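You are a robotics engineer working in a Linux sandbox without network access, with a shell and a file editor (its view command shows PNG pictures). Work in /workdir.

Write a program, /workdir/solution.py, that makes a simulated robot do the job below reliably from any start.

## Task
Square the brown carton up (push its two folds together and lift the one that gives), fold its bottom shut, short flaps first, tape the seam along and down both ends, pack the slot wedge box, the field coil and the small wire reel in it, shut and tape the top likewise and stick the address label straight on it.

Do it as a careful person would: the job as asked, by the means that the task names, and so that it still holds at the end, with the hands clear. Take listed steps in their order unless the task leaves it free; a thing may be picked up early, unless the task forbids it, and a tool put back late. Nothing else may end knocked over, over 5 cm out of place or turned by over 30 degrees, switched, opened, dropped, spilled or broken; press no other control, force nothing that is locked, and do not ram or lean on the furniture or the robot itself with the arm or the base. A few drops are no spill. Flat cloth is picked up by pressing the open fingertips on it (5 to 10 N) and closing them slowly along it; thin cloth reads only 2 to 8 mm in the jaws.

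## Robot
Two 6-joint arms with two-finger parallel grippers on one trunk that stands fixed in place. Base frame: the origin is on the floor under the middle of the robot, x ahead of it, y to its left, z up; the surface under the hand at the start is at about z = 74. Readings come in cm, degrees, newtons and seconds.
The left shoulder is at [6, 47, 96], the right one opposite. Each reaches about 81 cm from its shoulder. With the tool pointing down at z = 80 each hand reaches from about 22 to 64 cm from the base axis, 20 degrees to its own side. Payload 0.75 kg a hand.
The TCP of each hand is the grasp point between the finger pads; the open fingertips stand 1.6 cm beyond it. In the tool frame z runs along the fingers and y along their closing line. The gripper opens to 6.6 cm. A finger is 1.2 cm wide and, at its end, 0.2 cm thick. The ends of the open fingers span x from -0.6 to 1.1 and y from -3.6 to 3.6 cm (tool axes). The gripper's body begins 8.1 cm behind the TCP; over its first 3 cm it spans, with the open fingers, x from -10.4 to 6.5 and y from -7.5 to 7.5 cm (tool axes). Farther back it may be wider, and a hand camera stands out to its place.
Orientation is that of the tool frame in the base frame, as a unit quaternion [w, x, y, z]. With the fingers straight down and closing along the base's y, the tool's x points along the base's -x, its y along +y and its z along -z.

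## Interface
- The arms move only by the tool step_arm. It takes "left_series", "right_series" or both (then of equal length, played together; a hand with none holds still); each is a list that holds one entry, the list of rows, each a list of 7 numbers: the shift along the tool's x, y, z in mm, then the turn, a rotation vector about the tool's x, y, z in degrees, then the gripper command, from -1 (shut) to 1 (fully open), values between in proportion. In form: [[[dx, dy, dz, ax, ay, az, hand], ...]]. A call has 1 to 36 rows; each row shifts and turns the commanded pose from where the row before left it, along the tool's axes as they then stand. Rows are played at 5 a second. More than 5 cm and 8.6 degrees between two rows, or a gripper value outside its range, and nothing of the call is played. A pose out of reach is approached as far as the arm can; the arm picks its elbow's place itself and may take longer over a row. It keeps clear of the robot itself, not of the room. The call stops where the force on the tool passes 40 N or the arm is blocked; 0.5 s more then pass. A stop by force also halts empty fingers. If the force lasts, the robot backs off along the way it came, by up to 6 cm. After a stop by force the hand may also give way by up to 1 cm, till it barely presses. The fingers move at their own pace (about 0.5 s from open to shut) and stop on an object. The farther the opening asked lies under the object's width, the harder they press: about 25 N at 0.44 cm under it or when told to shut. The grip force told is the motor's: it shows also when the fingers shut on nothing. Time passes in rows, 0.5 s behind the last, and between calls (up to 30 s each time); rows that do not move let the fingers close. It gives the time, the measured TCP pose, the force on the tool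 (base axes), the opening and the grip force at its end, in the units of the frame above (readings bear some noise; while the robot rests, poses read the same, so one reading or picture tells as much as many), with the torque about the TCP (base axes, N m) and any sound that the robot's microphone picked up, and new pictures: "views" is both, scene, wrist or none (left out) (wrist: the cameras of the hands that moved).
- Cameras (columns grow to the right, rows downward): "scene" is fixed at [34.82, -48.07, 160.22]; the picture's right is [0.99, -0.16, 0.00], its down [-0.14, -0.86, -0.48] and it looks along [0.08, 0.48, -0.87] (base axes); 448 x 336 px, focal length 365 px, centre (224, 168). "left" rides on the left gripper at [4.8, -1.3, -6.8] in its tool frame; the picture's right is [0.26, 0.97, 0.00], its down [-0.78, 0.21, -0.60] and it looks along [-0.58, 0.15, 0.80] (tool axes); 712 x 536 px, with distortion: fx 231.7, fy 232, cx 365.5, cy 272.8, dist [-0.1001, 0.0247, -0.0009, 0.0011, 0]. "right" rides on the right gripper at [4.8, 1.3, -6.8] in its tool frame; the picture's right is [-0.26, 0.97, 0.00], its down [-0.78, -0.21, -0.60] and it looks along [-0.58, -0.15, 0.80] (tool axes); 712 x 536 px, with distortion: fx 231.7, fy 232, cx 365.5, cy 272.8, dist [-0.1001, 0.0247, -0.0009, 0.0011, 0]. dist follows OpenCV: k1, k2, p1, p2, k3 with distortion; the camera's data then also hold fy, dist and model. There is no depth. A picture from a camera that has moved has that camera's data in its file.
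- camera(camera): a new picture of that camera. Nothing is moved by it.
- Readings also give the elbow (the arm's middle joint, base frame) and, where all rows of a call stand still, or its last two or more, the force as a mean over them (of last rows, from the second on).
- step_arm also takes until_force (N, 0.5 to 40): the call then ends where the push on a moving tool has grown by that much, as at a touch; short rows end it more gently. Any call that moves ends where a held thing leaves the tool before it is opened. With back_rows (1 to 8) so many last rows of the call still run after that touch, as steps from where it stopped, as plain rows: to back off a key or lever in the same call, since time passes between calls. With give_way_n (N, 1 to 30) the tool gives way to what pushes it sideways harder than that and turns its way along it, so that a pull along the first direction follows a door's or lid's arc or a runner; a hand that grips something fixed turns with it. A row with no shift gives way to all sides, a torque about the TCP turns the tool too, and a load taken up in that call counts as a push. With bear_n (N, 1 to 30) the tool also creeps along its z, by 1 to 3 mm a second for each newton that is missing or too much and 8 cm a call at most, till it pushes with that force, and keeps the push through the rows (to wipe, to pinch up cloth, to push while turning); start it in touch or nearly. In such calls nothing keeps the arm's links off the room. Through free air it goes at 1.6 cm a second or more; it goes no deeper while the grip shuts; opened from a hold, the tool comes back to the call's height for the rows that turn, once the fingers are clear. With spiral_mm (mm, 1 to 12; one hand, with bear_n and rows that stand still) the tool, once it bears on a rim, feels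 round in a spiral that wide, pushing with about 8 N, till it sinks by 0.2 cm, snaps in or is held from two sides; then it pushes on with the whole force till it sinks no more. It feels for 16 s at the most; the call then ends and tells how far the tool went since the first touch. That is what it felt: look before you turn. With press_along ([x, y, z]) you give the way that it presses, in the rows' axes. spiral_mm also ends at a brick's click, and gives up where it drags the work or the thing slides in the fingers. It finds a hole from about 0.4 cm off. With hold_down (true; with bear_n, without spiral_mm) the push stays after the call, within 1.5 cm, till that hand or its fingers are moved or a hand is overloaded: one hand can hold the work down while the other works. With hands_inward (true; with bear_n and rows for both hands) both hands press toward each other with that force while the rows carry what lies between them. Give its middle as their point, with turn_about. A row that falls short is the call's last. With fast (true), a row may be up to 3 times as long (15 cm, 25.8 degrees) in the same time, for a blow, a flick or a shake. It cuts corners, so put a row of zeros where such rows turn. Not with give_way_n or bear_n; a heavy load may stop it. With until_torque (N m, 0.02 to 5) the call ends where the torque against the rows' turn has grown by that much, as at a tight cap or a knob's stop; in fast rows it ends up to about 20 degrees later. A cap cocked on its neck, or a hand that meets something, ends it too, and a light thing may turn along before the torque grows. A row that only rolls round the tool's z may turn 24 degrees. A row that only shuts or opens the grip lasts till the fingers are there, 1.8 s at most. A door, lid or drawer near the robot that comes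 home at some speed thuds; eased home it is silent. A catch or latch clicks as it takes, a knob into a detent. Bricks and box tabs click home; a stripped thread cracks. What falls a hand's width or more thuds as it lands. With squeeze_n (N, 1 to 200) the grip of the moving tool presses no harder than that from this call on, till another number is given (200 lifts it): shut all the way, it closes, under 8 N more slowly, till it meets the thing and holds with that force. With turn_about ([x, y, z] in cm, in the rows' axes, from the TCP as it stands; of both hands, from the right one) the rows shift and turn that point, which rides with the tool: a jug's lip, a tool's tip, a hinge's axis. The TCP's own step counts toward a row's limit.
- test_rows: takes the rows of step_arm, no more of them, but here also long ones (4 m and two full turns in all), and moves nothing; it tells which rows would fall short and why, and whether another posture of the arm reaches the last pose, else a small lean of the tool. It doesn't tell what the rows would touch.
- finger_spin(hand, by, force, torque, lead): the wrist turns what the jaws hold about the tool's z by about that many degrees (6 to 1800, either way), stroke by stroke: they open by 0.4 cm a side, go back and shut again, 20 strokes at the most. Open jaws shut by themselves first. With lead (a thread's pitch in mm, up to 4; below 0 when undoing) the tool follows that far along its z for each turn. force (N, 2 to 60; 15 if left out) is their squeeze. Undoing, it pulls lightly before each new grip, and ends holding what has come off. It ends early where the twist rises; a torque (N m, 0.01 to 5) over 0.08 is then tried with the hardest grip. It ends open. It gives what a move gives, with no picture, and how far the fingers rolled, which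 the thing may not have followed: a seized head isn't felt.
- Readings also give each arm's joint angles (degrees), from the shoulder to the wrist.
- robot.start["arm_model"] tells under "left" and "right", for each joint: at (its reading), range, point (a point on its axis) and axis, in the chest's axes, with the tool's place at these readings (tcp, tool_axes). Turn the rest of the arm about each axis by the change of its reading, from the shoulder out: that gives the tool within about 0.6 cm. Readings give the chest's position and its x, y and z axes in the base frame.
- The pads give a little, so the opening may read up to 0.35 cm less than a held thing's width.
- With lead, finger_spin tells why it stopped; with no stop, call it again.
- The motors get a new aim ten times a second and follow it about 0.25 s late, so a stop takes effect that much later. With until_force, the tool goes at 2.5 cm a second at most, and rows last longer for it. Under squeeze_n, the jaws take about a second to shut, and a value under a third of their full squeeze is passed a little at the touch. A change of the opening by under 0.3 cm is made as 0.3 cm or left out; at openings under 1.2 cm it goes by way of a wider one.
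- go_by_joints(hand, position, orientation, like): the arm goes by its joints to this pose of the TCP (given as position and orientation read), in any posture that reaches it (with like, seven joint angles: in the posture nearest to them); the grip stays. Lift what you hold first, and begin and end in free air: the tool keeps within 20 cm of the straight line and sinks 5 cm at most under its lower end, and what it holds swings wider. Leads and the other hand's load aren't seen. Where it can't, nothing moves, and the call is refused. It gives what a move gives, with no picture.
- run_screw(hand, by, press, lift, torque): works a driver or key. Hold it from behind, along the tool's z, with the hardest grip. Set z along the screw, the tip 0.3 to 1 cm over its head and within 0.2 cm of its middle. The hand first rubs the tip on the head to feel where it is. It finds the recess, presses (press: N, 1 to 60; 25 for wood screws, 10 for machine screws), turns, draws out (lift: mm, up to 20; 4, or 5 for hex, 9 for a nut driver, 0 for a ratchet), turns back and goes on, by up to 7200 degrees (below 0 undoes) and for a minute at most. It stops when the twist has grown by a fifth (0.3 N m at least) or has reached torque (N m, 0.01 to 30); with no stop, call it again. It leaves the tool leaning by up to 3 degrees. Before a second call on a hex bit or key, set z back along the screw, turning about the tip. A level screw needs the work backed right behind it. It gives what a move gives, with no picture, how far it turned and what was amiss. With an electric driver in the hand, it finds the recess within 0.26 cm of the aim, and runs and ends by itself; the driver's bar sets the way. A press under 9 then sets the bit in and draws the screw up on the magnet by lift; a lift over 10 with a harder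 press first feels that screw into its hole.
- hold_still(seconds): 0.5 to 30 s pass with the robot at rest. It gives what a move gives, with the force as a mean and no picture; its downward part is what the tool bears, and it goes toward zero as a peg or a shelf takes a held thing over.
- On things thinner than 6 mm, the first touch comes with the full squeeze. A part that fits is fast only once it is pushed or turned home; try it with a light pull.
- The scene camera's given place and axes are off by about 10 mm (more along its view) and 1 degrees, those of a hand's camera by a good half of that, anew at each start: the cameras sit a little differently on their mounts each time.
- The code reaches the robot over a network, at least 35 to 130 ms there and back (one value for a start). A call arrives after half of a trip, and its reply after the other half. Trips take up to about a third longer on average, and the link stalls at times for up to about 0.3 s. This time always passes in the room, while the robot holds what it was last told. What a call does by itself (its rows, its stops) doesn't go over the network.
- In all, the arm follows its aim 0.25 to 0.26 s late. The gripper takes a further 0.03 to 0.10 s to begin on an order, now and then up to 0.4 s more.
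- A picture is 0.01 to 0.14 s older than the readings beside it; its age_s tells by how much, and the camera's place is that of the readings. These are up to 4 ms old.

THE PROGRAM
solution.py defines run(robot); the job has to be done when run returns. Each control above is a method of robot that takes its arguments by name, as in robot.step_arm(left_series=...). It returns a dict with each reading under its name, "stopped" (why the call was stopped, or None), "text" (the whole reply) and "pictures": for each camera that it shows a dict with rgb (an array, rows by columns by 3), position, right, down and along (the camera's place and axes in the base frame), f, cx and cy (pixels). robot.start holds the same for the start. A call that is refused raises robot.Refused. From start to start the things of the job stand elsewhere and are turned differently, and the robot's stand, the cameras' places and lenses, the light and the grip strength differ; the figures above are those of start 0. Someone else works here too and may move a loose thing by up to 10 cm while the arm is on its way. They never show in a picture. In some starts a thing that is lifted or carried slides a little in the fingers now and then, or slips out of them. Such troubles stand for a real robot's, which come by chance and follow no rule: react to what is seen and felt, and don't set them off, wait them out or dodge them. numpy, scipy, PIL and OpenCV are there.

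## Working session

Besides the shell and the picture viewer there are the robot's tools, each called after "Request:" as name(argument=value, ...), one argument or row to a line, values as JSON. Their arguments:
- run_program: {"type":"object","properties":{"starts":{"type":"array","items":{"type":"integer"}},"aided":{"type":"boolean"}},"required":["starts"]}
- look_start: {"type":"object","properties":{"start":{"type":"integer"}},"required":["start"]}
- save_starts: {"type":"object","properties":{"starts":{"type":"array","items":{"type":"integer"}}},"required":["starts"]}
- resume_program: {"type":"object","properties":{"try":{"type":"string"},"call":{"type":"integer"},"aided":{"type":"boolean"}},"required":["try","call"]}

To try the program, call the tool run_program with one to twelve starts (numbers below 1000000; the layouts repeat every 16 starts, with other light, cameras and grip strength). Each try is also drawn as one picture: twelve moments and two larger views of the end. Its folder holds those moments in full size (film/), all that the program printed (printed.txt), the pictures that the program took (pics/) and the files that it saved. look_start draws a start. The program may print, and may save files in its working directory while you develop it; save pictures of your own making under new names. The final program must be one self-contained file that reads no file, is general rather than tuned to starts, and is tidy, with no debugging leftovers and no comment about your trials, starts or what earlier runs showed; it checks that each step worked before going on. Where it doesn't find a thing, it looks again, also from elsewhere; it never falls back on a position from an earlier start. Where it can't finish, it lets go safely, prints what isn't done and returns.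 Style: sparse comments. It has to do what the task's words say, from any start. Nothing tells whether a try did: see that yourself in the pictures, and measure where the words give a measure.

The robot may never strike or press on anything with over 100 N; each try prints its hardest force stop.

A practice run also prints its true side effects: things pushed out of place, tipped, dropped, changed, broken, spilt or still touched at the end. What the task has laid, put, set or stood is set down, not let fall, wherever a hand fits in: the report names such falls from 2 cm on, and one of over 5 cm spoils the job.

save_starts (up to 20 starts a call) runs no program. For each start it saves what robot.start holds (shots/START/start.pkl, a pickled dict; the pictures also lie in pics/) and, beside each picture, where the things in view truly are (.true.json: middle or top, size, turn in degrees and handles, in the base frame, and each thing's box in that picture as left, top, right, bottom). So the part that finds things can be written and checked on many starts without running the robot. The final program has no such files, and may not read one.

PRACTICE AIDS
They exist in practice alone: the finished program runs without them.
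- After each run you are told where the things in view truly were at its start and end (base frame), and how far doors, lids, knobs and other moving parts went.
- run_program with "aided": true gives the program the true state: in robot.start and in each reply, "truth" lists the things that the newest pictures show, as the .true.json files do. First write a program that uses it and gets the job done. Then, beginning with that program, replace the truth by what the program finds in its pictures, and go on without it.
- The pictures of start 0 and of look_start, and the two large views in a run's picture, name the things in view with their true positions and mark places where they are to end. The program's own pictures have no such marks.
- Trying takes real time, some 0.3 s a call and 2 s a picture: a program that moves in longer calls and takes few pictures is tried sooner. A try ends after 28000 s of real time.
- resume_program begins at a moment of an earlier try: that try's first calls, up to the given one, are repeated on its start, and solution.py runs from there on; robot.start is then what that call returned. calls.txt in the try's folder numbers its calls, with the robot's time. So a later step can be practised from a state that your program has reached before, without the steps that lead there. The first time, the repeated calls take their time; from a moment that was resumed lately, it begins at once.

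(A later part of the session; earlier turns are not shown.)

```bash
cd /workdir; sed -n 1,420p job.py
```

```text
from vis import *

EYE = {h: Pose((4.8, -1.3 * side(h), -6.8)) for h in HANDS}
WORK = vec(35.5, -5.5, 147)
ROLLER = vec(14.15, -5.05, 0)
# name, model, height, grip's place along it, and the fingertips' place in the carton, clear of the short flaps' swing
GOODS = (("the slot wedge box", wedge_box, 3.0, -0.8, (2.5, 3.2, 2.0)),
         ("the field coil", coil, 3.2, 0.5, (-2.8, 3.0, 2.3)),
         ("the small wire reel", reel, 3.8, 0.0, (-1.4, -3.3, 3.3)))
BOX_DOUBT = (3, 3, 10, 5, 15, 15, 15, 15)
LABEL_PLACE = Pose((-1, 3.2, 0), rot(Z, 180))


def tip_at(point, R):
    return Pose(point - R @ TIP, R)


def pointing(z, camera):
    """Tool axes with the fingers along z and the camera on that side."""
    return tool(z, np.cross(unit(z), camera))


def leaning(R, toward, degrees):
    return rot(np.cross(Z, toward), degrees) @ R


def downward(closing, lean_x=0, lean_y=0):
    return rot(X, -lean_y) @ rot(Y, lean_x) @ tool(-Z, closing)


def seeing(hand, eye, target, up=Z):
    """The tool pose that puts the camera at eye, with the target in the clear part of its picture."""
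    R = pointing(np.subtract(target, eye), up) @ rot(Y, 8)
    return Pose(eye - R @ EYE[hand].p, R)


def each(make):
    return {h: make(h) for h in HANDS}


def series(steps):
    return each(lambda h: [step[h] for step in steps])


def raised(poses, cm):
    return {h: pose + cm * Z for h, pose in poses.items()}


def offset(v):
    return Pose(v[:3], from_rotvec(v[3:6]))


def attempts(trouble, count=3):
    yield from range(count)
    raise Failed(trouble)


GRIP = Pose((-6, -1.67, 0), pointing(rot(Y, -36) @ -Z, X))


class Job(Eyes):
    def __init__(self, robot):
        super().__init__(robot)
        self.lower, self.places = 0, dict.fromkeys(HANDS)

    def need(self, found, what):
        if found is None:
            raise Failed(what + " was not found")
        return found

    def rise(self, height, *hands):
        low = {h: self.aim(h).pushing(0 * Z) for h in hands or HANDS if self.aim(h).p[2] < height - 0.5}
        if low:
            self.go(speed=16, **{h: pose + (height - pose.p[2]) * Z for h, pose in low.items()})

    def park(self, *hands):
        self.travel(**{h: Pose((32, 30 * side(h), 103), rot(Z, -25 * side(h)) @ DOWN) for h in hands})

    def land(self, **poses):
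        """Go on down from these poses until each hand stands on something; gives the hands' heights."""
        hands = list(poses)
        self.move(speed=3, **poses)
        for _ in range(7):
            before = {h: self.at(h).p[2] for h in poses}
            poses = {h: pose - 0.3 * Z for h, pose in poses.items()}
            self.move(speed=3, **poses)
            poses = {h: pose for h, pose in poses.items() if before[h] - self.at(h).p[2] > 0.12}
            if not poses:
                break
        return {h: self.touching(h).p[2] for h in hands}

    def overlook(self, target, hands, turn=0):
        """Bring the hands' cameras to where they look down on the target from their own sides."""
        self.rise(min(target[2] + 20, 101), *hands)
        ways = {h: rot(Z, side(h) * turn) @ unit((shoulder(h) - target) * (1, 1, 0)) for h in hands}
        self.travel(**{h: seeing(h, target + 18 * way + 23 * Z, target, way) for h, way in ways.items()})

    def look(self, what, hands, height, model, guesses, doubt, radius=10, turns=range(-18, 19, 6), cell=1.0):
        """Find a thing from where the hands are, else from elsewhere."""
        for turn in (0, -35, None):
            self.seen = self.shots("scene", *hands)
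            found = self.find(self.seen, model, guesses, doubt, radius, turns, cell)
            if found is not None or turn is None:
                return self.need(found, what)
            self.overlook(vec(*np.atleast_2d(guesses)[0, :2], height), hands, turn)
            radius, turns = 14, range(-90, 90, 8)

    def approach(self, hover, look, grip):
        """Go to the poses that hover gives and look from there, until the thing is where it was thought to be."""
        for _ in attempts("a thing did not stay in its place", 4):
            before = hover()
            self.travel(grip=grip, **before)
            look()
            now = hover()
            if np.all(np.array([now[h].gap(before[h]) for h in now]) < (3, 14)):
                break
        if any(self.at(h).gap(self.reachable(h, now[h]))[0] > 4 for h in now):
            self.travel(**now)

    def put_back(self, hand):
        """Set the held thing down where it belongs; one that droops in the fingers turns level as it lands."""
        pose = self.places[hand]
        self.travel(speed=14, **{hand: pose + 18 * Z})
        self.go(tol=0.3, **{hand: pose + 9 * Z})
        if self.width(hand) > 1:
            self.move(speed=5, **{hand: pose})
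        self.release(hand, 2.7)
        self.rise(pose.p[2] + 11, hand)

    def release(self, hand, gap):
        self.move(rest=2, **{hand: grip_for(max(self.width(hand), 2.2) + gap)})
        self.places[hand] = self.load[hand] = None

    def let_go(self):
        for hand in HANDS:
            if self.places[hand] is not None:
                self.rise(103)
                self.put_back(hand)
        self.move(rest=2, **each(lambda h: grip_for(self.width(h) + 2)))
        self.rise(103)

    # ------------------------------------------------------------ the first look

    def survey(self):
        for camera in ("scene",) + HANDS:
            shot = self.shot(camera, self.robot.start["pictures"][camera])
            if camera in HANDS:
                self.learn_mount(camera, shot)
        self.flat, seen, turns = vec(43, 0, 90), [], range(-42, 43, 6)
        for eye, target, up in ((vec(30, 30, 110), vec(42, 12, 74), -X), (vec(38, 14, 108), vec(45, 14, 74), vec(-1, 0.6, 0))):
            mirror = lambda h, p: p * (1, side(h), 1)
            self.travel(**each(lambda h: seeing(h, mirror(h, eye), mirror(h, target), mirror(h, up))))
            seen += self.shots("scene", *HANDS)
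            for hand, shot in zip(HANDS, seen[-2:]):
                self.learn_mount(hand, shot)
            self.flat = self.need(self.find(seen[-3:], flat_carton, self.flat, (3, 3, 10), 13, turns, 1.0), "the carton")

        def locate(what, hand, model, guess, turns=turns):
            found = self.find(seen[1 + HANDS.index(hand)::3], model, guess, (3, 3, 10), 13, turns, 0.7)
            return self.look(what, [hand], TABLE + 3, model, guess, (3, 3, 10), 13, turns, 0.7) if found is None else found

        self.board = locate("the board", "left", board, (46, 32, 0))
        self.feeder = locate("the label feeder", "right", feeder, (35, -32, 0))
        self.gun = self.gun_home = locate("the tape gun", "right", lying_gun, (56, -39, 90))
        self.goods = {name: locate(name, "left", lambda v: model(v, TABLE + 0.6), self.board - (0, 0, 90), (-10, 0, 10))
                      for name, model, *_ in GOODS}

    # ------------------------------------------------------------ squaring up

    def see_flat(self):
        self.flat = self.need(self.find(self.shots("scene", *HANDS), flat_carton, self.flat, (3, 3, 10), 11, range(-24, 25, 4), 1.0),
                              "the carton")

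    def make_room(self):
        left = (placed(self.board) @ plate(-9.5, 9.5, -9, 9, 0))[:, 1].min() - 18
        right = (placed(self.feeder) @ plate(-2.6, 9.2, -6, 6, 0))[:, 1].max() + 18
        goal = vec(42.5, left - np.clip(0.4 * (left - right) - 1.2, 1.7, 4), 90)

        def press(v, height, force=0):
            return each(lambda h: tip_at(placed(v, TABLE) @ vec(12.5 * side(h), 2, 1.0 - 0.15 * side(h) + height),
                                         leaning(tool(-Z, placed(v).R[:, 0]), side(h) * Y, 5)).pushing(-force * Z))

        for attempt in range(4):
            self.travel(grip=-1, **press(self.flat, 13))
            self.see_flat()
            if attempt == 3 or np.all(np.abs(self.flat - goal) < (1.5, 0.45, 3)):
                break
            self.go(**press(self.flat, 2.5))
            self.move(speed=6, **series([press(self.flat, 0), press(self.flat, 0, 7)]))
            self.move(speed=6, spin=15, **series([press(self.flat + t * (goal - self.flat), 0, 7) for t in (0.33, 0.66, 1)]))
            self.go(**series([press(goal, 0), press(goal, 4)]))
            self.flat = goal

    def finger(self, x, z, lean, push=(0, 0), offset=0.0):
        """A hand closing along the carton, its tip x along and z above the middle of the wall it lies on."""
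        frame = placed(self.lying, TABLE)
        R = leaning(tool(-Z, frame.R[:, 0]), frame.R[:, 0], lean)
        return (tip_at(frame @ vec(x, 1.5, z), R) + offset * R[:, 1]).pushing(frame.R @ vec(push[0], 0, push[1]))

    def push_folds(self, raise_left, raise_right):
        """Push the folds together at the height of their hinges, lift the right one and take it far past square."""
        self.lying = vec(*(placed(self.flat) @ vec(7.5, 0, 0))[:2], self.flat[2], -88)
        u = placed(self.lying).R[:, 0]

        def lifter(angle, force=0):
            push = force * max(cos(angle), -0.1), -force * sin(angle)
            return self.finger(-10.5 - 15 * cos(angle), 15 * sin(angle) - 0.5, -9 - 0.18 * (angle - 2), push, 3.3)

        home = dict(left=self.finger(10.7, 0.1, 33), right=lifter(2))
        apart = lambda gap, left, right: dict(left=home["left"] + gap * u + left * Z, right=home["right"] - gap * u + right * Z)
        self.go(**each(lambda h: [(apart(0.7, 10, 10)[h], -side(h)), apart(0.7, 1.5, 1.5)[h]]))
        table = self.land(**apart(0.7, 0.2, 0.3))
        heights = table["left"] - home["left"].p[2] + raise_left, table["right"] - home["right"].p[2] + raise_right
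        self.move(speed=2, **apart(0.7, *heights))
        self.move(speed=3, **each(lambda h: apart(0, *heights)[h].pushing(-side(h) * 6 * u)), rest=1)
        stop, shift = self.touching("left"), self.touching("right").p - home["right"].p
        self.note("touched %.2f %.2f table %.2f %.2f" % (*[self.at(h).p[2] - table[h] for h in HANDS], *[table[h] - home[h].p[2] for h in HANDS]))

        def both(angle, force):
            return dict(left=stop.pushing(-force * cos(angle) * u), right=lifter(angle, force) + shift)

        self.move(speed=3, **series([both(2, 10), both(8, 10)]), rest=1)
        self.note("10N")
        self.move(speed=3, **series([both(8, 14), both(8, 17), both(8, 21), both(13, 21)]))
        self.note("lifted")
        self.move(speed=6, **series([both(25, 12), both(42, 9)]))
        self.note("42")
        if sum(side(h) * (self.at(h).p - self.aim(h).p) @ u for h in HANDS) > 1.5:
            self.move(speed=7, **series([both(33, 3), both(24, 0)]))
            self.go(left=[stop.pushing(0 * Z) + 0.5 * u + Z, stop.back(6).pushing(0 * Z)],
                    right=[lifter(a) + shift - 2 * u + z * Z for a, z in ((14, 0), (4, 0.5), (4, 9))])
            return

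        def guard(angle, height, lean):
            """The left hand climbs the rising wall, so that it can stay until the wall is upright."""
            return self.finger(11.15 - height * cos(angle) / sin(angle), 0.1 + height, lean) + (stop.p - home["left"].p)

        self.move(speed=7, **series([both(55, 9), both(66, 9)]))
        self.move(speed=6, left=[guard(75, 1.0, 35), guard(85, 2.4, 42), guard(95, 3.2, 47)],
                  right=[lifter(a, 10) + shift for a in (75, 85, 95)])
        self.note("95")
        self.go(left=[guard(95, 3.2, 47).back(7) + u, self.finger(23, 21, 25)])
        self.note("alone")
        self.move(speed=6, right=[lifter(a, f) + shift for a, f in ((104, 10), (114, 9), (125, 8), (137, 8))], rest=15)
        self.note("135")
        self.go(speed=7, right=[lifter(a) + shift + (135 - a) / 40 * Z for a in (126, 114, 102, 90)] + [lifter(85) + 9 * Z])

    def see_lying(self, skews=None, overlook=True):
        if overlook:
            self.rise(98)
            self.travel(grip=0.4, **each(lambda h: seeing(h, vec(25, self.lying[1] + side(h) * 12 - 3, 104), vec(*self.lying[:2], 80), -X)))
        guesses = [np.r_[self.lying[:3], skew] for skew in skews or self.lying[3:]]
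        self.lying = self.look("the carton", HANDS, TABLE + 8, lambda v: lying_carton(v, self.lower), guesses, (3, 3, 10, 12))

    def square_up(self):
        for raises in ((0.17, 0.83), (0.1, 0.7), (0.25, 0.95), (0.17, 0.8)):
            self.push_folds(*raises)
            self.see_lying((-88, -70, -50, -35, -20, -5, 10))
            if self.lying[3] > -30:
                return
            self.flat = vec(*(placed(self.lying) @ vec(-7.5, 0, 0))[:2], self.lying[2])
            self.make_room()
        raise Failed("the carton did not open")

    # ------------------------------------------------------------ moving the open carton

    @property
    def top(self):
        """The frame in the plane of the upper seam, x along it."""
        return placed(self.box, TABLE + 2 * HIGH + 0.15 + (0.15 if self.lower else FLAP + 0.05))

    def see_box(self, *flaps, hands=HANDS):
        """Find the standing carton; flaps are the states, other than the known one, that its flaps may be in."""
        guesses = [self.box] + [np.r_[self.box[:4], angles] for angles in flaps]
        self.box = self.look("the carton", hands, self.top.p[2], lambda v: standing_carton(v, self.lower), guesses, BOX_DOUBT)

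    def pinched(self):
        return min(map(self.width, HANDS)) > 0.1

    def stands(self):
        shots, turns = self.shots("scene", *HANDS), range(-24, 25, 8)
        up = self.match(shots, lambda v: standing_carton(v, self.lower), self.box, BOX_DOUBT, 12, turns, 1.0)
        down = self.match(shots, lambda v: lying_carton(v, self.lower), self.lying, (3, 3, 10, 12), 12, turns, 1.0)
        return up.grade > down.grade

    def stand_up(self):
        """Take the lying carton by the short flaps at its near end and stand it on the other end."""
        def pinch(frame, skew=0, back=0):
            R = pointing(rot(Y, 33) @ X, -Z)
            return each(lambda h: frame @ Pose((-10.9, side(h) * LONG + 2 * sin(skew), 2), R).back(back))

        def lying():
            skew = self.lying[3]
            return Pose(placed(self.lying, TABLE + 0.35) @ (7.5 * vec(sin(skew), 0, cos(skew))), rot(Z, self.lying[2] - 90))

        def carried(t, lift=1.5):
            frame = lying().toward(goal, t)
            frame.p[2] = TABLE + lift + 7.85 * cos(90 * t) + (HIGH + (0.2 if self.lower else FLAP + 0.05)) * sin(90 * t)
            return pinch(frame)

        goal = Pose((33.5, -1, 0), rot(Y, 90))
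        for _ in attempts("the carton could not be stood up"):
            self.travel(grip=0.4, **raised(pinch(lying(), 0, 4.5), 8))
            self.approach(lambda: pinch(lying(), self.lying[3], 4.5), lambda: self.see_lying(overlook=False), 0.4)
            self.go(tol=0.3, **pinch(lying(), self.lying[3], 4.5))
            self.move(speed=6, **pinch(lying(), self.lying[3]))
            self.move(left=-1, right=-1, rest=3)
            held = self.pinched()
            if held:
                held = self.move(speed=8, spin=25, **series([carried(t / 5) for t in range(6)] + [carried(1, 0)]))
            held = held and self.pinched()
            self.note("upright")
            self.move(left=0.4, right=0.4, rest=2)
            self.go(**each(lambda h: self.aim(h).turned(Y, -20 * held) + 6 * Z))
            self.box = vec(*goal.p[:2], 90, -self.lying[3], 0, 0, 0, 0)
            if held:
                return
            self.rise(103)
            self.overlook(vec(40, 0, TABLE + 8), HANDS)
            if self.stands():
                return
            self.see_lying()

    def on_long_flaps(self, height, out=0.0, top=None):
        def hand(h):
            across = WIDE + out - 5.9 * np.tan(np.radians(self.box[6 + side(h)]))
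            return (top or self.top) @ Pose((side(h) * 4, -side(h) * across, height), downward(-Y, side(h) * 15))
        return each(hand)

    def set_in_place(self):
        """Carry it by its long flaps to where the tape gun reaches both ends."""
        for _ in attempts("the carton could not be set in place", 5):
            if np.all(np.abs(self.box[:3] - WORK) < (1.5, 1.8, 5)):
                return
            self.approach(lambda: self.on_long_flaps(12.5), self.see_box, 0.2)
            start, goal = self.top, placed(WORK, self.top.p[2])
            self.go(speed=7, **series([self.on_long_flaps(10), self.on_long_flaps(5.9)]))
            self.move(left=-1, right=-1, rest=3)
            if self.pinched():
                way = [self.on_long_flaps(6.9, top=start.toward(goal, t / 3)) for t in range(4)]
                self.move(speed=8, spin=20, **series(way + [self.on_long_flaps(5.9, top=goal)]))
                now = self.at("left") @ way[0]["left"].inv() @ start
                self.box[:3] = *now.p[:2], heading(now.R[:, 0]) % 360
            self.move(left=0.2, right=0.2, rest=2)
            self.rise(self.top.p[2] + 11)
            self.see_box()

    def spread(self):
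        """Bend the long flaps outward, to make room for the hand."""
        def inside(angle, height=0.0, force=0):
            def hand(h):
                tip = vec(0, -side(h) * (5.1 + FLAP * sin(angle)), FLAP * cos(angle) - 1.5 + height)
                push = force * vec(0, -side(h) * cos(angle), -sin(angle))
                return (self.top @ tip_at(tip, downward(X, 0, -side(h) * 28))).pushing(self.top.R @ push)
            return each(hand)

        for _ in attempts("the long flaps did not stay open"):
            self.travel(grip=1, **inside(-3, 7))
            self.go(tol=0.4, **inside(-3, 3))
            self.move(speed=6, **series([inside(-3), inside(8), inside(20, 0, 1), inside(32, 0, 2), inside(46, 0, 2)]))
            self.note("spread")
            self.go(**series([inside(25, 1), inside(12, 7)]))
            self.box[[5, 7]] = -15
            self.see_box()
            if max(self.box[5], self.box[7]) < -10:
                return

    def turn_over(self):
        """Clamped by its end walls, above its middle, the carton swings round and is laid on its side."""
        def clamp(frame, out, force=0):
            def hand(h):
                inward, slope = -side(h) * Y, 53 + 3 * side(h)
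                R = pointing(inward * cos(slope) - Z * sin(slope), Z) @ rot(Z, side(h) * 90)
                return (frame @ Pose(-(10.8 + out) * inward - 1.6 * R[:, 2], R)).pushing(frame.R @ inward * force)
            return each(hand)

        def start():
            return Pose(self.top @ vec(0, 3.2, -4.2), rot(Z, self.box[2] - 90) @ rot(Y, -45))

        self.approach(lambda: raised(clamp(start(), 5), 7), self.see_box, -1)
        self.go(tol=0.3, **clamp(start(), 3))
        self.move(speed=3, **clamp(start(), 0.9, 8), rest=1)

        def carried(t, lift=2.2):
            middle = start().p + t * (vec(46, 1, 0) - start().p)
            middle[2] = TABLE + lift + 10.6 * sin(90 * t) + 13 * cos(90 * t)
            return Pose(middle, rot(Z, (self.box[2] - 90) * (1 - t ** 1.5)) @ rot(Y, 90 * t - 45))

        self.move(speed=8, spin=20, **series([clamp(carried(t / 8), 0.9 - 0.09 * t, 8 + 0.4 * t) for t in range(9)]))
        self.note("hanging")
        self.move(speed=5, **series([clamp(carried(1, -0.3), 0.2, 11), clamp(carried(1, 0), 2.5)]))
        self.go(**raised(clamp(carried(1, 0), 5), 9))
        self.lying, self.lower = vec(45, 1, 90, 0), 90
        self.see_lying()

    # ------------------------------------------------------------ folding

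    def fold_short_flaps(self):
        """Each open hand pushes a flap in with one finger, then pinches it against the wall to crease it."""
        def hands(along, height, width=6.6, lean=0, force=0):
            def hand(h):
                pose = self.top @ tip_at(vec(side(h) * (along + width / 2), 0, height), downward(X, 0, -side(h) * lean))
                return pose.pushing(self.top.R @ vec(-side(h) * force, 0, -force))
            return each(hand)

        def pushed(angle):
            return hands(10.15 - 4.9 * sin(angle) + 0.9 * cos(angle), 4.9 * cos(angle) + 0.3 * sin(angle) - 0.4,
                         lean=8 * max(0, 1 - angle / 60), force=1.5 * min(1, angle / 20))

        self.approach(lambda: hands(13, 9.5, lean=14), self.see_box, 1)
        self.go(tol=0.3, **hands(13, 4.5, lean=8))
        self.move(speed=7, **series([pushed(a) for a in (8, 20, 33, 45, 58, 70, 83, 95)] + [hands(5.3, -3.6)]))
        self.note("in")
        for width, along in ((4, 7.2), (2.3, 8.6), (1.0, 9.7)):
            self.move(speed=4, rest=1, **each(lambda h: (hands(along, -3.6, width)[h], grip_for(width))))
        self.note("creased")
        self.move(rest=1, **each(lambda h: (hands(5.3, -3.4)[h], 1)))
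        self.go(**hands(5.5, 9))
        self.box[[3, 4, 6]] = 0, 90, 90
```

```bash
cd /workdir; sed -n 420,740p job.py
```

```text
    def fold_long_flaps(self):
        def pushed(angle, out=0.0):
            def hand(h):
                inward = vec(0, side(h) * cos(angle), -sin(angle))
                point = vec(0, -side(h) * (7.4 - 5.2 * sin(angle)), 5.2 * cos(angle) - 0.2) - (0.6 + out) * inward
                force = 0 if out else 4 * np.clip(angle / 30, 0, 1) + 3 * (angle > 85)
                return (self.top @ tip_at(point, downward(X, 0, -side(h) * 32))).pushing(self.top.R @ inward * force)
            return each(hand)

        first, (one, other) = min(self.box[5], self.box[7], 0), self.box[[5, 7]]
        self.approach(lambda: raised(pushed(first, 2.5), 5),
                      lambda: self.see_box(*[(a, one, b, other) for a, b in ((0, 0), (0, 90), (90, 0))]), 1)
        if min(self.box[4], self.box[6]) < 55:
            return
        self.go(tol=0.3, **pushed(first, 2))
        self.move(speed=7, **series([pushed(a) for a in np.linspace(first + 8, 97, 9)]))
        self.note("long")
        self.go(speed=8, **series([pushed(70, 0.5), pushed(45, 2.5), pushed(35, 9)]))
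        self.box[[5, 7]] = 46
        self.see_box((90, 0, 90, 0), (90, 0, 90, 46), (90, 46, 90, 0))

    def fold(self):
        self.set_in_place()
        for _ in attempts("the flaps did not fold"):
            if min(self.box[4], self.box[6]) < 55:
                self.fold_short_flaps()
            self.fold_long_flaps()
            if min(self.box[4], self.box[6]) >= 55 and min(self.box[5], self.box[7]) > 25:
                return

    # ------------------------------------------------------------ taping

    def gun_grip(self, gun):
        """The grip on the lying gun, rolled about the handle if the arm is too short for it."""
        for roll in range(0, 30, 3):
            pose = placed(gun, TABLE + 2.9) @ GRIP.turned(X, -roll)
            if np.linalg.norm(pose.back(HAND_LEN).p - shoulder("right")) < 58.5:
                break
        return pose

    def see_gun(self):
        self.gun = self.look("the tape gun", ["right"], TABLE + 3, lying_gun, self.gun, (3, 3, 10), 11, cell=0.7)

    def take_gun(self):
        for attempt in attempts("the tape gun could not be picked up", 4):
            left_at = self.gun
            self.approach(lambda: dict(right=self.gun_grip(self.gun) + 11 * Z), self.see_gun, 0.5)
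            if attempt == 0 and np.any(np.abs(self.gun - left_at) > (1.5, 1.5, 8)):
                self.gun_home = self.gun
            grip = self.gun_grip(self.gun)
            self.go(right=grip + 3 * Z, tol=0.3)
            self.go(right=grip, speed=5, tol=0.3)
            self.move(right=-1, rest=3)
            if 1.7 < self.width("right") < 2.8:
                self.places["right"] = self.gun_grip(self.gun_home)
                self.hold_gun(GRIP)
                self.move(right=grip + 8 * Z, speed=6)
                self.go(right=grip + 20 * Z)
                if self.width("right") > 1.5:
                    return
            self.release("right", 2.7)
            self.rise(grip.p[2] + 11, "right")

    def hold_gun(self, held):
        self.held, self.load["right"] = held, (4.5, held.inv() @ vec(2, 0, 0), held.inv() @ ROLLER)

    def rolling(self, along, height, tilt, push=0, press=0):
        """The right hand, with the gun's roller there in the seam's frame and its handle tilted forward."""
        nose = -vec(sin(tilt), 0, cos(tilt))
        R = np.column_stack([nose, np.cross(Y, nose), Y])
        return (self.top @ Pose(vec(along, 0, height) - R @ ROLLER, R) @ self.held).pushing(self.top.R @ vec(push, 0, -press))

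    def see_gun_in_hand(self):
        """The gun turns in the fingers under its own weight."""
        hand, gun = self.at("right"), self.held.inv()
        model = lambda v: gun_at(hand @ offset(v) @ gun)
        fit = Fit(self.errors, self.shots("scene", *HANDS), model, np.zeros(6), (0.8, 0.4, 0.8, 3, 12, 3))
        self.report(fit, model)
        if fit.grade > 0.4:
            self.hold_gun((offset(fit.values) @ gun).inv())

    def lay_tape(self):
        """Up one end, along the seam and down the other, never rolling backward; tilting the gun back cuts the tape."""
        def astride(height, force=0):
            return (self.top @ tip_at(vec(3, 0, height), downward(-Y, 35))).pushing(-force * Z)

        def beside(height, force=0, across=-4.8):
            return (self.top @ tip_at(vec(-1, across, height), downward(X, 0, -35))).pushing(-force * Z)

        def bear(pose, force, rest=0):
            R = self.aim("right").toward(pose, 0.5).R
            self.move(right=pose, speed=5, rest=rest, bear_n=force, press_along=[float(v) for v in R.T @ -Z])
            self.note("bear", "left")

        G = self.rolling
        self.travel(grip=1, left=astride(9))
        self.move(left=[astride(4, 1), astride(2, 3), astride(0.5, 8), astride(0, 14)], speed=6)
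        self.box[4:] = 90
        for extra in (0, 0.6, 1.2):
            self.travel(right=G(-18, 4, 0), speed=14)
            self.see_gun_in_hand()
            self.note("start", "left")
            self.go(right=[G(-15, 0, 0), G(-14, -5.5, 0)], tol=0.4)
            self.heard, wall = [], extra - 11.7
            self.move(speed=5, right=[G(wall, -4.6, 0), G(wall, -3.4, 0, 7)])
            self.note("wall", "left")
            self.move(speed=5, right=G(wall, 0, 0, 7))
            if self.heard[-1:] == ["rip"] or extra > 1:
                break
            self.go(right=G(-15, 1, 0))
        self.move(speed=5, right=[G(wall + 0.2, 2, 0, 4), G(-10.5, 3, 0, 1.5), G(-9.3, 2.8, 0, 1)])
        self.heard = []
        self.move(speed=5, right=G(-8.7, 1.2, 0, 1, 7))
        for force in (3, 6, 9):
            if not self.heard:
                bear(G(-8.7, 1.2, 0, 1, 7), force, 2)
        self.note("landed", "left")
        bear(G(-4, 1.2, 5, 0, 7), 5)
        self.go(left=[astride(0), astride(0).back(5), astride(0).back(5) - 12 * self.top.R[:, 1]])
        self.travel(left=beside(4, across=-9))
        bear(G(6, 1.2, 42, 0, 7), 2)
        self.go(left=beside(3))
        self.move(left=[beside(0.3, 3), beside(0, 14)], speed=6)
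        bear(G(9, 1.2, 45, 0, 7), 2)
        self.move(speed=5, right=G(13.3, 1.2, 48, 0, 7))
        self.learn("right", gain=1)
        self.go(right=G(13.8, -0.8, 56))
        self.note("beyond")
        self.move(speed=5, right=[G(12.3, -0.9, 56), G(11.3, -1.6, 56, -8), G(11.3, -2.3, 56, -8)])
        self.note("down")
        whole, self.heard = "snap" not in self.heard, []
        self.move(speed=5, right=G(11.3, -3.3, 38, -8))
        for tilt in (26, 20, 14):
            self.move(speed=5, right=G(11.3, -3.6, tilt, -8))
            if "snap" in self.heard:
                break
        self.note("cut")
        self.move(speed=5, right=G(14.3, -3.3, 35))
        self.go(right=[G(14.3, 6, 35), G(-5, 10, 10) - 12 * Y])
        self.go(left=[beside(0), beside(5, across=-9)])
        return whole

    def put_gun_back(self):
        for _ in attempts("the tape gun is not back in its place"):
            self.put_back("right")
            self.gun = self.gun_home
            self.see_gun()
            if np.all(np.abs(self.gun - self.gun_home) < (2.8, 2.8, 20)):
                return
            self.take_gun()

    def taped(self):
        """Whether the flaps are down and the seam, from end to end, is warmer in tone than the card beside it."""
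        self.rise(95, "right")
        self.travel(right=seeing("right", self.top @ vec(-22, 7, 9), self.top @ vec(-10.5, 0, -1)))
        self.see_box((90, 50, 90, 50), (90, 50, 90, 90), (90, 90, 90, 50))
        places = [vec(e, 0, 0) for e in np.linspace(-9.5, 9.5, 11)] + [vec(e, 0, z) for e in (-LONG, LONG) for z in (-1.2, -3)]
        signs = [max(shot.tape_sign(self.top, place) for shot in self.seen) for place in places]
        self.note("signs %s" % np.round(signs, 2).tolist())
        self.rise(self.top.p[2] + 12)
        return min(self.box[5], self.box[7]) > 75 and min(signs) > 0.13

    def tape(self):
        for again in attempts("the tape did not hold along the seam", 4):
            self.rise(self.top.p[2] + 10)
            self.take_gun()
            whole = self.lay_tape()
            self.travel(left=seeing("left", self.top @ vec(20, -16, 6), self.top @ vec(9, 0, -2)))
            self.put_gun_back()
            if self.taped() and (whole or again):
                return

    # ------------------------------------------------------------ packing

    def pack(self):
        self.set_in_place()
        self.spread()
        self.travel(right=seeing("right", self.top.p + (10, -34, 22), self.top.p, -Y))
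        for good in GOODS:
            self.pack_one(*good)

    def in_carton(self, model):
        self.travel(grip=1, left=seeing("left", self.top @ vec(8, -5, 20), self.top @ vec(0, 0, -8), self.top.R[:, 0]))
        fit = self.match(self.shots("left"), lambda v: model(v, TABLE + 0.6), self.box[:3], (3, 3, 10), 8, range(-90, 90, 10), 0.5)
        self.note("packed")
        return fit.grade > 0.38 and fit.count > 15 and np.all(np.abs(placed(self.box).inv() @ vec(*fit.values[:2], 0)) < (LONG, WIDE, 1))

    def pack_one(self, name, model, height, along, place):
        def grip():
            v = self.goods[name]
            way = Y if model is reel else rot(Z, 90 + wrap(v[2] - 90, 180))[:, 0]
            return tip_at(vec(v[0], v[1], TABLE + 0.6 + height - 1.8) + along * way, leaning(pointing(-Z, way), way, 25))

        def see():
            self.goods[name] = self.look(name, ["left"], TABLE + 3, lambda v: model(v, TABLE + 0.6), self.goods[name],
                                         (3, 3, 10), 11, cell=0.5)

        def inside():
            R = downward(-Y, 25, 18) if model is reel else downward(-X, -4 * np.sign(place[0]), -25)
            return placed(self.box, TABLE) @ tip_at(vec(*place), R)

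        def holding():
            if self.width("left") < 2:
                self.goods[name][:2] = self.at("left").p[:2]
            return self.width("left") >= 2

        def carry():
            """Gives whether the thing was still in the fingers when they reached the carton's floor."""
            self.places["left"] = grip()
            self.go(left=grip() + 20 * Z)
            for shift in (0, 0.8, -0.8):
                if not holding():
                    return False
                self.approach(lambda: dict(left=inside() + 19 * Z), lambda: self.see_box(hands=["right"]), None)
                if not holding():
                    return False
                goal = inside() + shift * self.top.R[:, 1]
                self.go(left=goal + 15 * Z, tol=0.3)
                self.move(left=goal, speed=8)
                self.note("release")
                if self.at("left").p[2] < goal.p[2] + 1.5:
                    return holding()
                self.go(left=goal + 19 * Z)
            raise Failed(name + " did not go into the carton")

        for _ in attempts(name + " could not be packed", 4):
            self.approach(lambda: dict(left=grip() + 10 * Z), see, 1)
            self.go(left=grip() + 4 * Z, tol=0.3)
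            self.go(left=grip(), speed=6)
            self.move(left=-1, rest=3)
            if not 3.3 < self.width("left") < 5.6:
                self.move(left=1, rest=2)
                self.rise(TABLE + 13, "left")
                continue
            arrived = carry()
            self.release("left", 0.9)
            self.rise(TABLE + 23, "left")
            if arrived or self.in_carton(model):
                return

    # ------------------------------------------------------------ the label

    def label_grip(self, pitch, turn=0, depth=1.7):
        return tip_at(vec(depth - 5, 0, 0), rot(Z, turn) @ pointing(rot(Y, pitch) @ X, -Y))

    def see_label_in_hand(self):
        hanging = self.at("right") @ self.label_grip(-9).inv()
        model, shots, fits = lambda v: label_at(hanging @ offset(v)), self.shots("scene", "left"), []
        for along in (-1.2, -0.4, 0.6):
            for shot in shots:
                shot.correct(shot.effect @ self.errors.mean)
            fits.append(Fit(self.errors, shots, model, along * np.eye(6)[0], (1, 1.5, 1, 8, 10, 15), np.zeros(6), 2.5))
        fit = max(fits, key=lambda fit: fit.grade)
        self.report(fit, model)
        return hanging @ offset(fit.values) if fit.grade > 0.6 else None

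    def peel_label(self):
        """Take the label by its free end and hold it over the carton; gives where it then is."""
        def grip():
            turn = np.clip(-5 - 0.4 * self.feeder[2], -18, 0)
            return placed(self.feeder, LABEL_HEIGHT) @ self.label_grip(51, turn, 1.7 + 0.35 * attempt)

        def see():
            self.feeder = self.look("the label", ["right"], LABEL_HEIGHT, feeder, self.feeder, (3, 3, 10), 11, cell=0.7)

        for attempt in attempts("the label could not be taken", 4):
            self.overlook(vec(*self.feeder[:2], LABEL_HEIGHT - 6), ["right"], 70)
            see()
            self.approach(lambda: dict(right=grip().back(3) + 8 * Z), see, grip_for(3.6))
            self.go(right=grip().back(3), tol=0.3)
            self.go(right=grip(), speed=4)
            self.note("pinch", "right")
            self.move(right=-1, rest=3)
            peeling = grip() - placed(self.feeder).R[:, 0]
            self.go(right=[peeling + 2.5 * Z, peeling + 6 * Z, grip() + 14 * Z], speed=6)
            self.note("peeled", "scene", "right")
            laid = self.top @ LABEL_PLACE
            self.overlook(laid.p, ["left"], -50)
            self.travel(right=laid @ self.label_grip(25) + 8 * Z)
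            seen = self.see_label_in_hand()
            if seen is not None:
                return seen

    def label(self):
        """The left hand presses the label on while the right one slides out from under its end."""
        def dab(along, height, force=0):
            return (self.top @ tip_at(LABEL_PLACE.p + (along, 0, height), downward(X, 15, -36))).pushing(-force * Z)

        seen, laid = self.peel_label(), self.top @ LABEL_PLACE
        end = seen @ vec(-3.4, 0, 0)
        hand = self.at("right").turned(Z, wrap(heading(laid.R[:, 0]) - heading(seen.R[:, 0])), end) + (laid @ vec(-3.4, 0, 0) - end)
        self.go(right=hand + 7 * Z, tol=0.3)
        self.note("aligned", "scene", "left")
        self.move(right=hand + 0.8 * Z, speed=4)
        self.travel(left=dab(-1.8, 9), grip=grip_for(2.5))
        self.go(left=dab(-1.8, 3), tol=0.3)
        self.move(left=[dab(-1.8, 0.3, 3), dab(-1.8, 0, 12)], speed=4)
        self.note("pressed", "scene", "left")
        self.move(right=grip_for(1.4), rest=2)
        tip, back = hand @ TIP, self.top.R[:, 0]
        out = lambda cm, up: hand.turned(laid.R[:, 1], 4 * cm, tip) + cm * back + up * Z
        self.move(right=[out(1, 0.8), out(2.2, 0.8), out(3.5, 0.8)], speed=3)
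        self.go(right=[out(4.5, 7), out(4.5, 9) - 14 * Y])
        self.park("right")
        for before, along in ((-1.8, 1.0), (1.0, 3.4)):
            self.go(left=[dab(before, 2.5), dab(along, 2.5)])
            self.move(left=[dab(along, 0.3, 3), dab(along, 0, 9)], speed=5)
        self.go(left=dab(along, 10))
        self.overlook(laid.p, ["left"], -50)
        stuck = self.look("the label on the carton", ["left"], laid.p[2], lambda v: label_at(placed(v, laid.p[2])),
                          (*laid.p[:2], heading(laid.R[:, 0])), (3, 3, 10), 4, cell=0.5)
        self.note("done", "scene", "left")
        self.park("left")
        if abs(wrap(stuck[2] - self.box[2], 180)) > 8:
            raise Failed("the label is not straight")

    def note(self, text, *cams):
        pass
```

```bash
cd /workdir; cat harness.py exp.py dry.py lg.sh ed.py; cat tmp/tone.py; cat off.py
```

```text
"""Runs job steps with logging and checkpoints."""
from dev import *
from job import *
import traceback
DRY='dry' in sys.argv[0]
def overlay(s,model,v):
    im=np.ascontiguousarray(s.rgb.copy())
    for faces,col,hid in model(v):
        L=Outline(s,faces,.6)
        if not len(L.t): continue
        sh,f,seen=L.match(s,col,.45,hid)
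        for u,a,b in zip(L.uv,f,seen): cv2.circle(im,(int(round(u[0])),int(round(u[1]))),1,(0,255,0) if a else (255,0,0) if b else (0,128,255),-1)
    return im if im.shape[1]<700 else im[::-1,::-1]
class Dev(Job):
    def note(s,text,*cams):
        for c in cams or ('scene',): s.shot(c)
        T=s.robot.fresh; c=T.get('brown carton') or {}
        print('   ~',text,'#%d'%s.robot.n,s.robot.angles(),'lag',*[f1(s.aim(h).p-s.at(h).p) for h in HANDS],s.extra(text),flush=True)
    def extra(s,text):
        T=s.robot.fresh
        if s.load['right'] is not None and 'blue tape gun' in T:
            t=T['blue tape gun']; G=s.at('right')@s.held.inv(); c=vec(*t['centre']); a=G.R@vec(-9.4,-1.67,0); b=vec(*t['handles'][0])-c
            R=from_rotvec(np.degrees(np.cross(unit(a),unit(b))))@G.R; B=s.true_top()
            return 'ROLLER read %s true %s tq %.1f'%(f1(s.top.inv()@(G@ROLLER)),f1(B.inv()@(c+R@ROLLER)),np.dot(s.last['right_wrist_torque'],B.R[:,1]))
        if text in('release','packed'): return 'GOODS '+' '.join('%s %s/%.0f'%(k[:5],f1(s.true_top().inv()@vec(*t['centre'])+10.3*Z),t['tilt']) for k,t in T.items() if k[:2] in('sl','fi','sm'))
        if 'address label' in T and text in('peeled','aligned','pressed','done'):
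            t=T['address label']; B=s.true_top(); return 'LABEL %s yaw %.0f tilt %.0f z %s'%(f1(B.inv()@vec(*t['centre'])),wrap(t['yaw']+90-heading(B.R[:,0]),180),t['tilt'],t.get('foot_top_z'))
        return ''
    def true_top(s):
        T=s.robot.truth
        if 'left wall' not in T or 'right wall' not in T: return s.top
        l,r=vec(*T['left wall']['centre']),vec(*T['right wall']['centre']); c=(l+r)/2; a=s.box[2]+wrap(heading(l-r)-s.box[2],180)
        return Pose((c[0],c[1],s.top.p[2]),rot(Z,a))
    def shot(s,camera,pic=None):
        sh=super().shot(camera,pic); sh.n=s.robot.n; sh.cam=camera
        if pic is None: pickle.dump(dict(errors=s.errors,white=s.white),open('e%03d.pkl'%sh.n,'wb'))
        return sh
    def true_of(s,fit):
        T=s.robot.truth; v=fit.values
        if len(v)==8 and 'left wall' in T: B=s.true_top(); return 'TRUE %s %s'%(f1([*B.p[:2],heading(B.R[:,0])%360]),s.robot.angles().split('|')[0])
        if len(v)==3:
            k=min(T,key=lambda k: np.hypot(*(vec(*T[k]['centre'][:2])-v[:2])) if 'centre' in T[k] and 'yaw' in T[k] else 99,default=None)
            if k: return 'TRUE %s %s %.0f'%(k[:9],f1(T[k]['centre'][:2]),T[k]['yaw'])
        if len(v)==4 and 'left wall' in T and 'right wall' in T:
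            l,r=vec(*T['left wall']['centre']),vec(*T['right wall']['centre']); return 'TRUE mid %s %.0f %s'%(f1((l+r)/2),90+wrap(heading(l-r)-90,180),s.robot.angles().split('|')[0])
        return ''
    def report(s,fit,model):
        name=getattr(model,'__name__','?').replace('<lambda>','box')
        print('   FIT',name,[x.n for x in fit.shots],f1(fit.values),'grade %.2f'%fit.grade,fit.grades.tolist(),'surprise %.0f'%fit.surprise,s.true_of(fit),flush=True)
        if not DRY:
            ims=[cv2.resize(np.ascontiguousarray(overlay(x,model,fit.values)),(534,402),interpolation=cv2.INTER_AREA) for x in fit.shots]
            cv2.imwrite('fit%03d_%s.jpg'%(s.robot.n,name),np.hstack(ims)[...,::-1])
class Dry(Dev):
    def see_gun_in_hand(s): s.hold_gun((offset(vec(0,0,0,0,float(os.environ.get('PIV',0)),0))@GRIP.inv()).inv())
    def peel_label(s):
        import job; F=job.Fit
        job.Fit=lambda *a,**k: type('F',(),dict(grade=1,values=np.zeros(6)))
        try: return Dev.peel_label(s)
        finally: job.Fit=F
    def see_box(s,*f,**k): pass
    def pinched(s): return True
    def taped(s): Dev.taped(s); return True
    def in_carton(s,*a): Dev.in_carton(s,*a); return True
    def width(s,h): return {'take_gun':2.2,'release':3,'pack_one':4,'holding':4,'carry':4}.get(sys._getframe(1).f_code.co_name,Dev.width(s,h))
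    def note(s,*a): pass
    def learn_mount(s,*a): pass
    def report(s,*a): pass
    def find(s,shots,model,guess,*a,**k): g=np.atleast_2d(np.array(guess,float)); return g[len(g)*3//4].copy()
def drive(robot,steps,resume=None,cls=None):
    cls=cls or Dev
    if not DRY: sys.stdout=open('log.txt','w')
    if DRY: cls=type('D',(Dry,cls),{}) if cls is not Dev else Dry
    if resume is None: spy=Spy(robot); job=cls(spy)
    else:
        d=pickle.load(open(glob.glob('/workdir/runs/%s*/ck_%s.pkl'%resume)[0],'rb'))
        spy=Spy(robot,d['n']); job=cls.__new__(cls); job.__dict__.update(d['rig']); job.robot=spy; job.heard=[]; spy.truth={**d['truth'],**spy.truth}
        if DRY: robot.load(job.last); robot.n=spy.n; robot.P=dict(job.wanted); job.asked=dict(job.wanted); print('resume at call',spy.n,file=sys.stderr)
    for name in steps:
        tag=name+('2' if job.lower and name!='turn_over' else '')
        print('>>',tag,flush=True); t=time.process_time()
        try: getattr(job,name)()
        except (Failed,robot.Refused) as e:
            print('FAILED',name,e,traceback.format_exc().split('\n')[-7:-1] if DRY else '',file=sys.stderr if DRY else sys.stdout); break
        print('   cpu %.1f'%(time.process_time()-t),end=' '); ck(job,tag)
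    sys.stdout.flush(); return job
from harness import *
ALL=['survey','make_room','square_up','stand_up','set_in_place','fold','tape','turn_over','stand_up','pack','fold','tape','label']
def run(robot): drive(robot, ALL)
"""Offline dry run of exp.py on ideal kinematics: python3 dry.py START"""
import sys, os, json, pickle, io, contextlib, traceback
sys.path.insert(0,'/workdir')
import dev, core
from core import *
class Mock:
    class Refused(Exception): pass
    def __init__(s,i):
        s.start=pickle.load(open(f'/workdir/shots/{i}/start.pkl','rb')); T={}
        for c in ('scene','left','right'):
            for t in json.load(open(f'/workdir/shots/{i}/pics/000_{c}.true.json'))['things']: T[t['name']]=t
        s.start['truth']=list(T.values()); s.r=dict(s.start); s.r['text']=''; s.pics=s.r.pop('pictures'); s.n=0; s.rows=0
        s.load(s.start)
    def load(s,r):
        s.r.update({k:v for k,v in r.items() if k not in('pictures','text')}); s.P={};s.q={}
        for h in HANDS:
            w,x,y,z=r[h+'_orientation']; s.P[h]=Pose(r[h+'_position'],Rotation.from_quat([x,y,z,w]).as_matrix()); s.q[h]=np.delete(r[h+'_joint angles'],2)
    def out(s):
        s.n+=1; s.r['stopped']=None
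        for h in HANDS:
            x,y,z,w=Rotation.from_matrix(s.P[h].R).as_quat(); s.r[h+'_position']=list(s.P[h].p); s.r[h+'_orientation']=[w,x,y,z]; s.r[h+'_joint angles']=list(np.insert(s.q[h],2,0))
        return dict(s.r)
    def step_arm(s,**kw):
        for h in HANDS:
            worst=(99,); jump=0; low=99
            for row in kw.get(h+'_series',[[]])[0]:
                assert np.linalg.norm(row[:3])<=50.01 and np.linalg.norm(row[3:6])<=8.6
                s.P[h]=s.P[h]@Pose(vec(*row[:3])/10,from_rotvec(row[3:6])); q=joints_for(h,s.P[h],s.q[h]); m=joint_room(q)
                if m<worst[0]: worst=(m,s.P[h].p,q)
                if q is not None: jump=max(jump,abs(q-s.q[h]).max()); s.q[h]=q; low=min(low,q[1])
                s.r[h+'_gripper_width']=3.3*(row[6]+1) if row[6]>-1 else 4
            if worst[0]<4 or jump>22 or low<(-12 if h=='left' else -26): print('DRY call',s.n+1,h,'room/pos/q',*worst,'jump %.0f q2 %.0f'%(jump,low),file=sys.stderr)
        s.rows+=max(len(kw.get(h+'_series',[[]])[0]) for h in HANDS)
        return s.out()
    def go_by_joints(s,hand,position,orientation,like=None):
        w,x,y,z=orientation; s.P[hand]=Pose(position,Rotation.from_quat([x,y,z,w]).as_matrix())
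        q=joints_for(hand,s.P[hand],s.q[hand] if like is None else np.delete(like,2))
        if joint_room(q)<3: print('DRY jump',hand,q,file=sys.stderr)
        if q is not None: s.q[hand]=q
        return s.out()
    def hold_still(s,**kw): return s.out()
    def test_rows(s,**kw): return s.out()
    def camera(s,camera): s.n+=1; return dict(text='',pictures={camera:s.pics[camera]},truth=s.start['truth'])
if __name__=='__main__':
    os.makedirs('/workdir/tmp/dry',exist_ok=True); os.chdir('/workdir/tmp/dry')
    core.STICTION*=0; core.SAG*=0
    m=Mock(int(sys.argv[1]))
    import exp
    with contextlib.redirect_stdout(io.StringIO() if len(sys.argv)<3 else sys.stdout): exp.run(m)
    print('dry ok: calls',m.n,'rows',m.rows)
#!/bin/bash
# lg.sh RUN [pattern] [width]
for d in /workdir/runs/$1_start*; do echo "=== $(basename $d)"; grep -E "${2:-~|FIT|FAILED|stopped|Error}" $d/log.txt | cut -c1-${3:-170}; done
def sub(f, a, b, n=1):
    s=open(f).read(); assert s.count(a)>=1, (f,a); assert n!=1 or s.count(a)==1, (f,a,s.count(a)); open(f,'w').write(s.replace(a,b))
def method(f, name, text):
    """replace a method of a class by text"""
    import re
    s=open(f).read(); m=re.search(r'    def %s\(.*?(?=\n\n    (?:def |# ---|@)|\n\n\n|\Z)'%name, s, re.S); assert m, name
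    open(f,'w').write(s[:m.start()]+text.strip('\n')+s[m.end():])
import sys; sys.path.insert(0,'/workdir')
from vis import *
import pickle,glob,json
np.set_printoptions(precision=2,suppress=True,linewidth=200)
def new(view,tone):
    grid = np.stack(np.meshgrid(np.arange(24, 60, 0.5), np.r_[-55:-19:0.5, 19:55:0.5], [TABLE]), -1)[:, :, 0]
    s = view.sample(grid, tone).reshape(-1, 3); s=s[s[:,2]>0]
    s = s[s[:, 2] > np.percentile(s[:, 2], 90) - 0.45]
    usual=np.median(s,0)
    for spread in (0.1, 0.05, 0.05):
        k=np.linalg.norm(s[:, :2] - usual[:2], axis=1) < spread
        usual = np.median(s[k], 0)
    return usual,k.sum(),k.mean()
rows=[]
for d in sorted(glob.glob('/workdir/shots/*'),key=lambda d:int(d.split('/')[-1])):
    st=pickle.load(open(d+'/start.pkl','rb'))
    T={t['name']:t for c in ('scene','left','right') for t in json.load(open(d+f'/pics/000_{c}.true.json'))['things']}
    for c in ('scene','left','right'):
        v=View(st['pictures'][c]); t=tones(v.rgb)
        try: o=table_tone(v,t,None)
        except Exception as e: o=np.zeros(3)
        n,k,m=new(v,t)
        cen=(vec(*T['brown carton left wall']['centre'])*.45+vec(*T['brown carton back wall']['centre'])*.55)
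        g=cen+np.stack(np.meshgrid(np.arange(-8,8,.5),np.arange(-10,10,.5),[0]),-1)[:,:,0]
        s=v.sample(g,t).reshape(-1,3)-n; s=s[(s[:,0]>.05)&(s[:,2]>-.9)]
        card=np.median(s,0) if len(s)>30 else np.full(3,np.nan)
        rows.append((int(d.split('/')[-1]),c,o,n,k,m,card))
for r in rows:
    if np.abs(r[2]-r[3])[:2].max()>.025 or abs(r[2][2]-r[3][2])>.1 or r[4]<500 or r[5]<.5 or not r[6][0]>.3: print(*r[:5],'%.2f'%r[5],r[6])
N=np.array([r[3] for r in rows]); C=np.array([r[6] for r in rows])
print('table',np.percentile(N,[0,5,50,95,100],axis=0).T); print('card',np.nanpercentile(C,[0,5,50,95,100],axis=0).T)
"""offline access to a run's shots"""
from harness import *
def folder(run,st=None): return glob.glob('/workdir/runs/%03d_start%s'%(run,'*' if st is None else st))[0]
def load(run,st,n,errors=None):
    d=folder(run,st); f=glob.glob(d+'/p%03d_*.pkl'%n)[0]; cam=f.split('_')[-1][:-4]; p=pickle.load(open(f,'rb')); e=pickle.load(open(d+'/e%03d.pkl'%n,'rb'))
    j=Job.__new__(Job); j.last=p['read']; j.errors=errors or e['errors']; j.white=e['white']
    s=j.shot(cam,p['pic']); s.cam=cam; s.n=n; s.job=j; s.truth={t['name'].replace('brown carton ',''):t for t in p['read'].get('truth',[])}; return s
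def state(run,st,name):
    d=pickle.load(open(folder(run,st)+'/ck_%s.pkl'%name,'rb')); j=Job.__new__(Job); j.__dict__.update(d['rig']); j.truth=d['truth']; return j
def over(S,model,v,cols=3,sc=.75): show([cv2.resize(np.ascontiguousarray(overlay(s,model,v)),(int(712*sc),int(536*sc)),interpolation=cv2.INTER_AREA) for s in S],cols)
def film(run,st,ns,cols=4,w=400):
    ims=[]
    for n in ns:
        f=glob.glob(folder(run,st)+'/p%03d_*.pkl'%n)[0]; im=pickle.load(open(f,'rb'))['pic']['rgb']; im=im if im.shape[1]<700 else im[::-1,::-1]
        im=cv2.resize(np.ascontiguousarray(im),(w,w*3//4),interpolation=cv2.INTER_AREA); cv2.putText(im,str(n),(4,16),0,.55,(255,255,0),2); ims.append(im)
    show(ims,cols)
```

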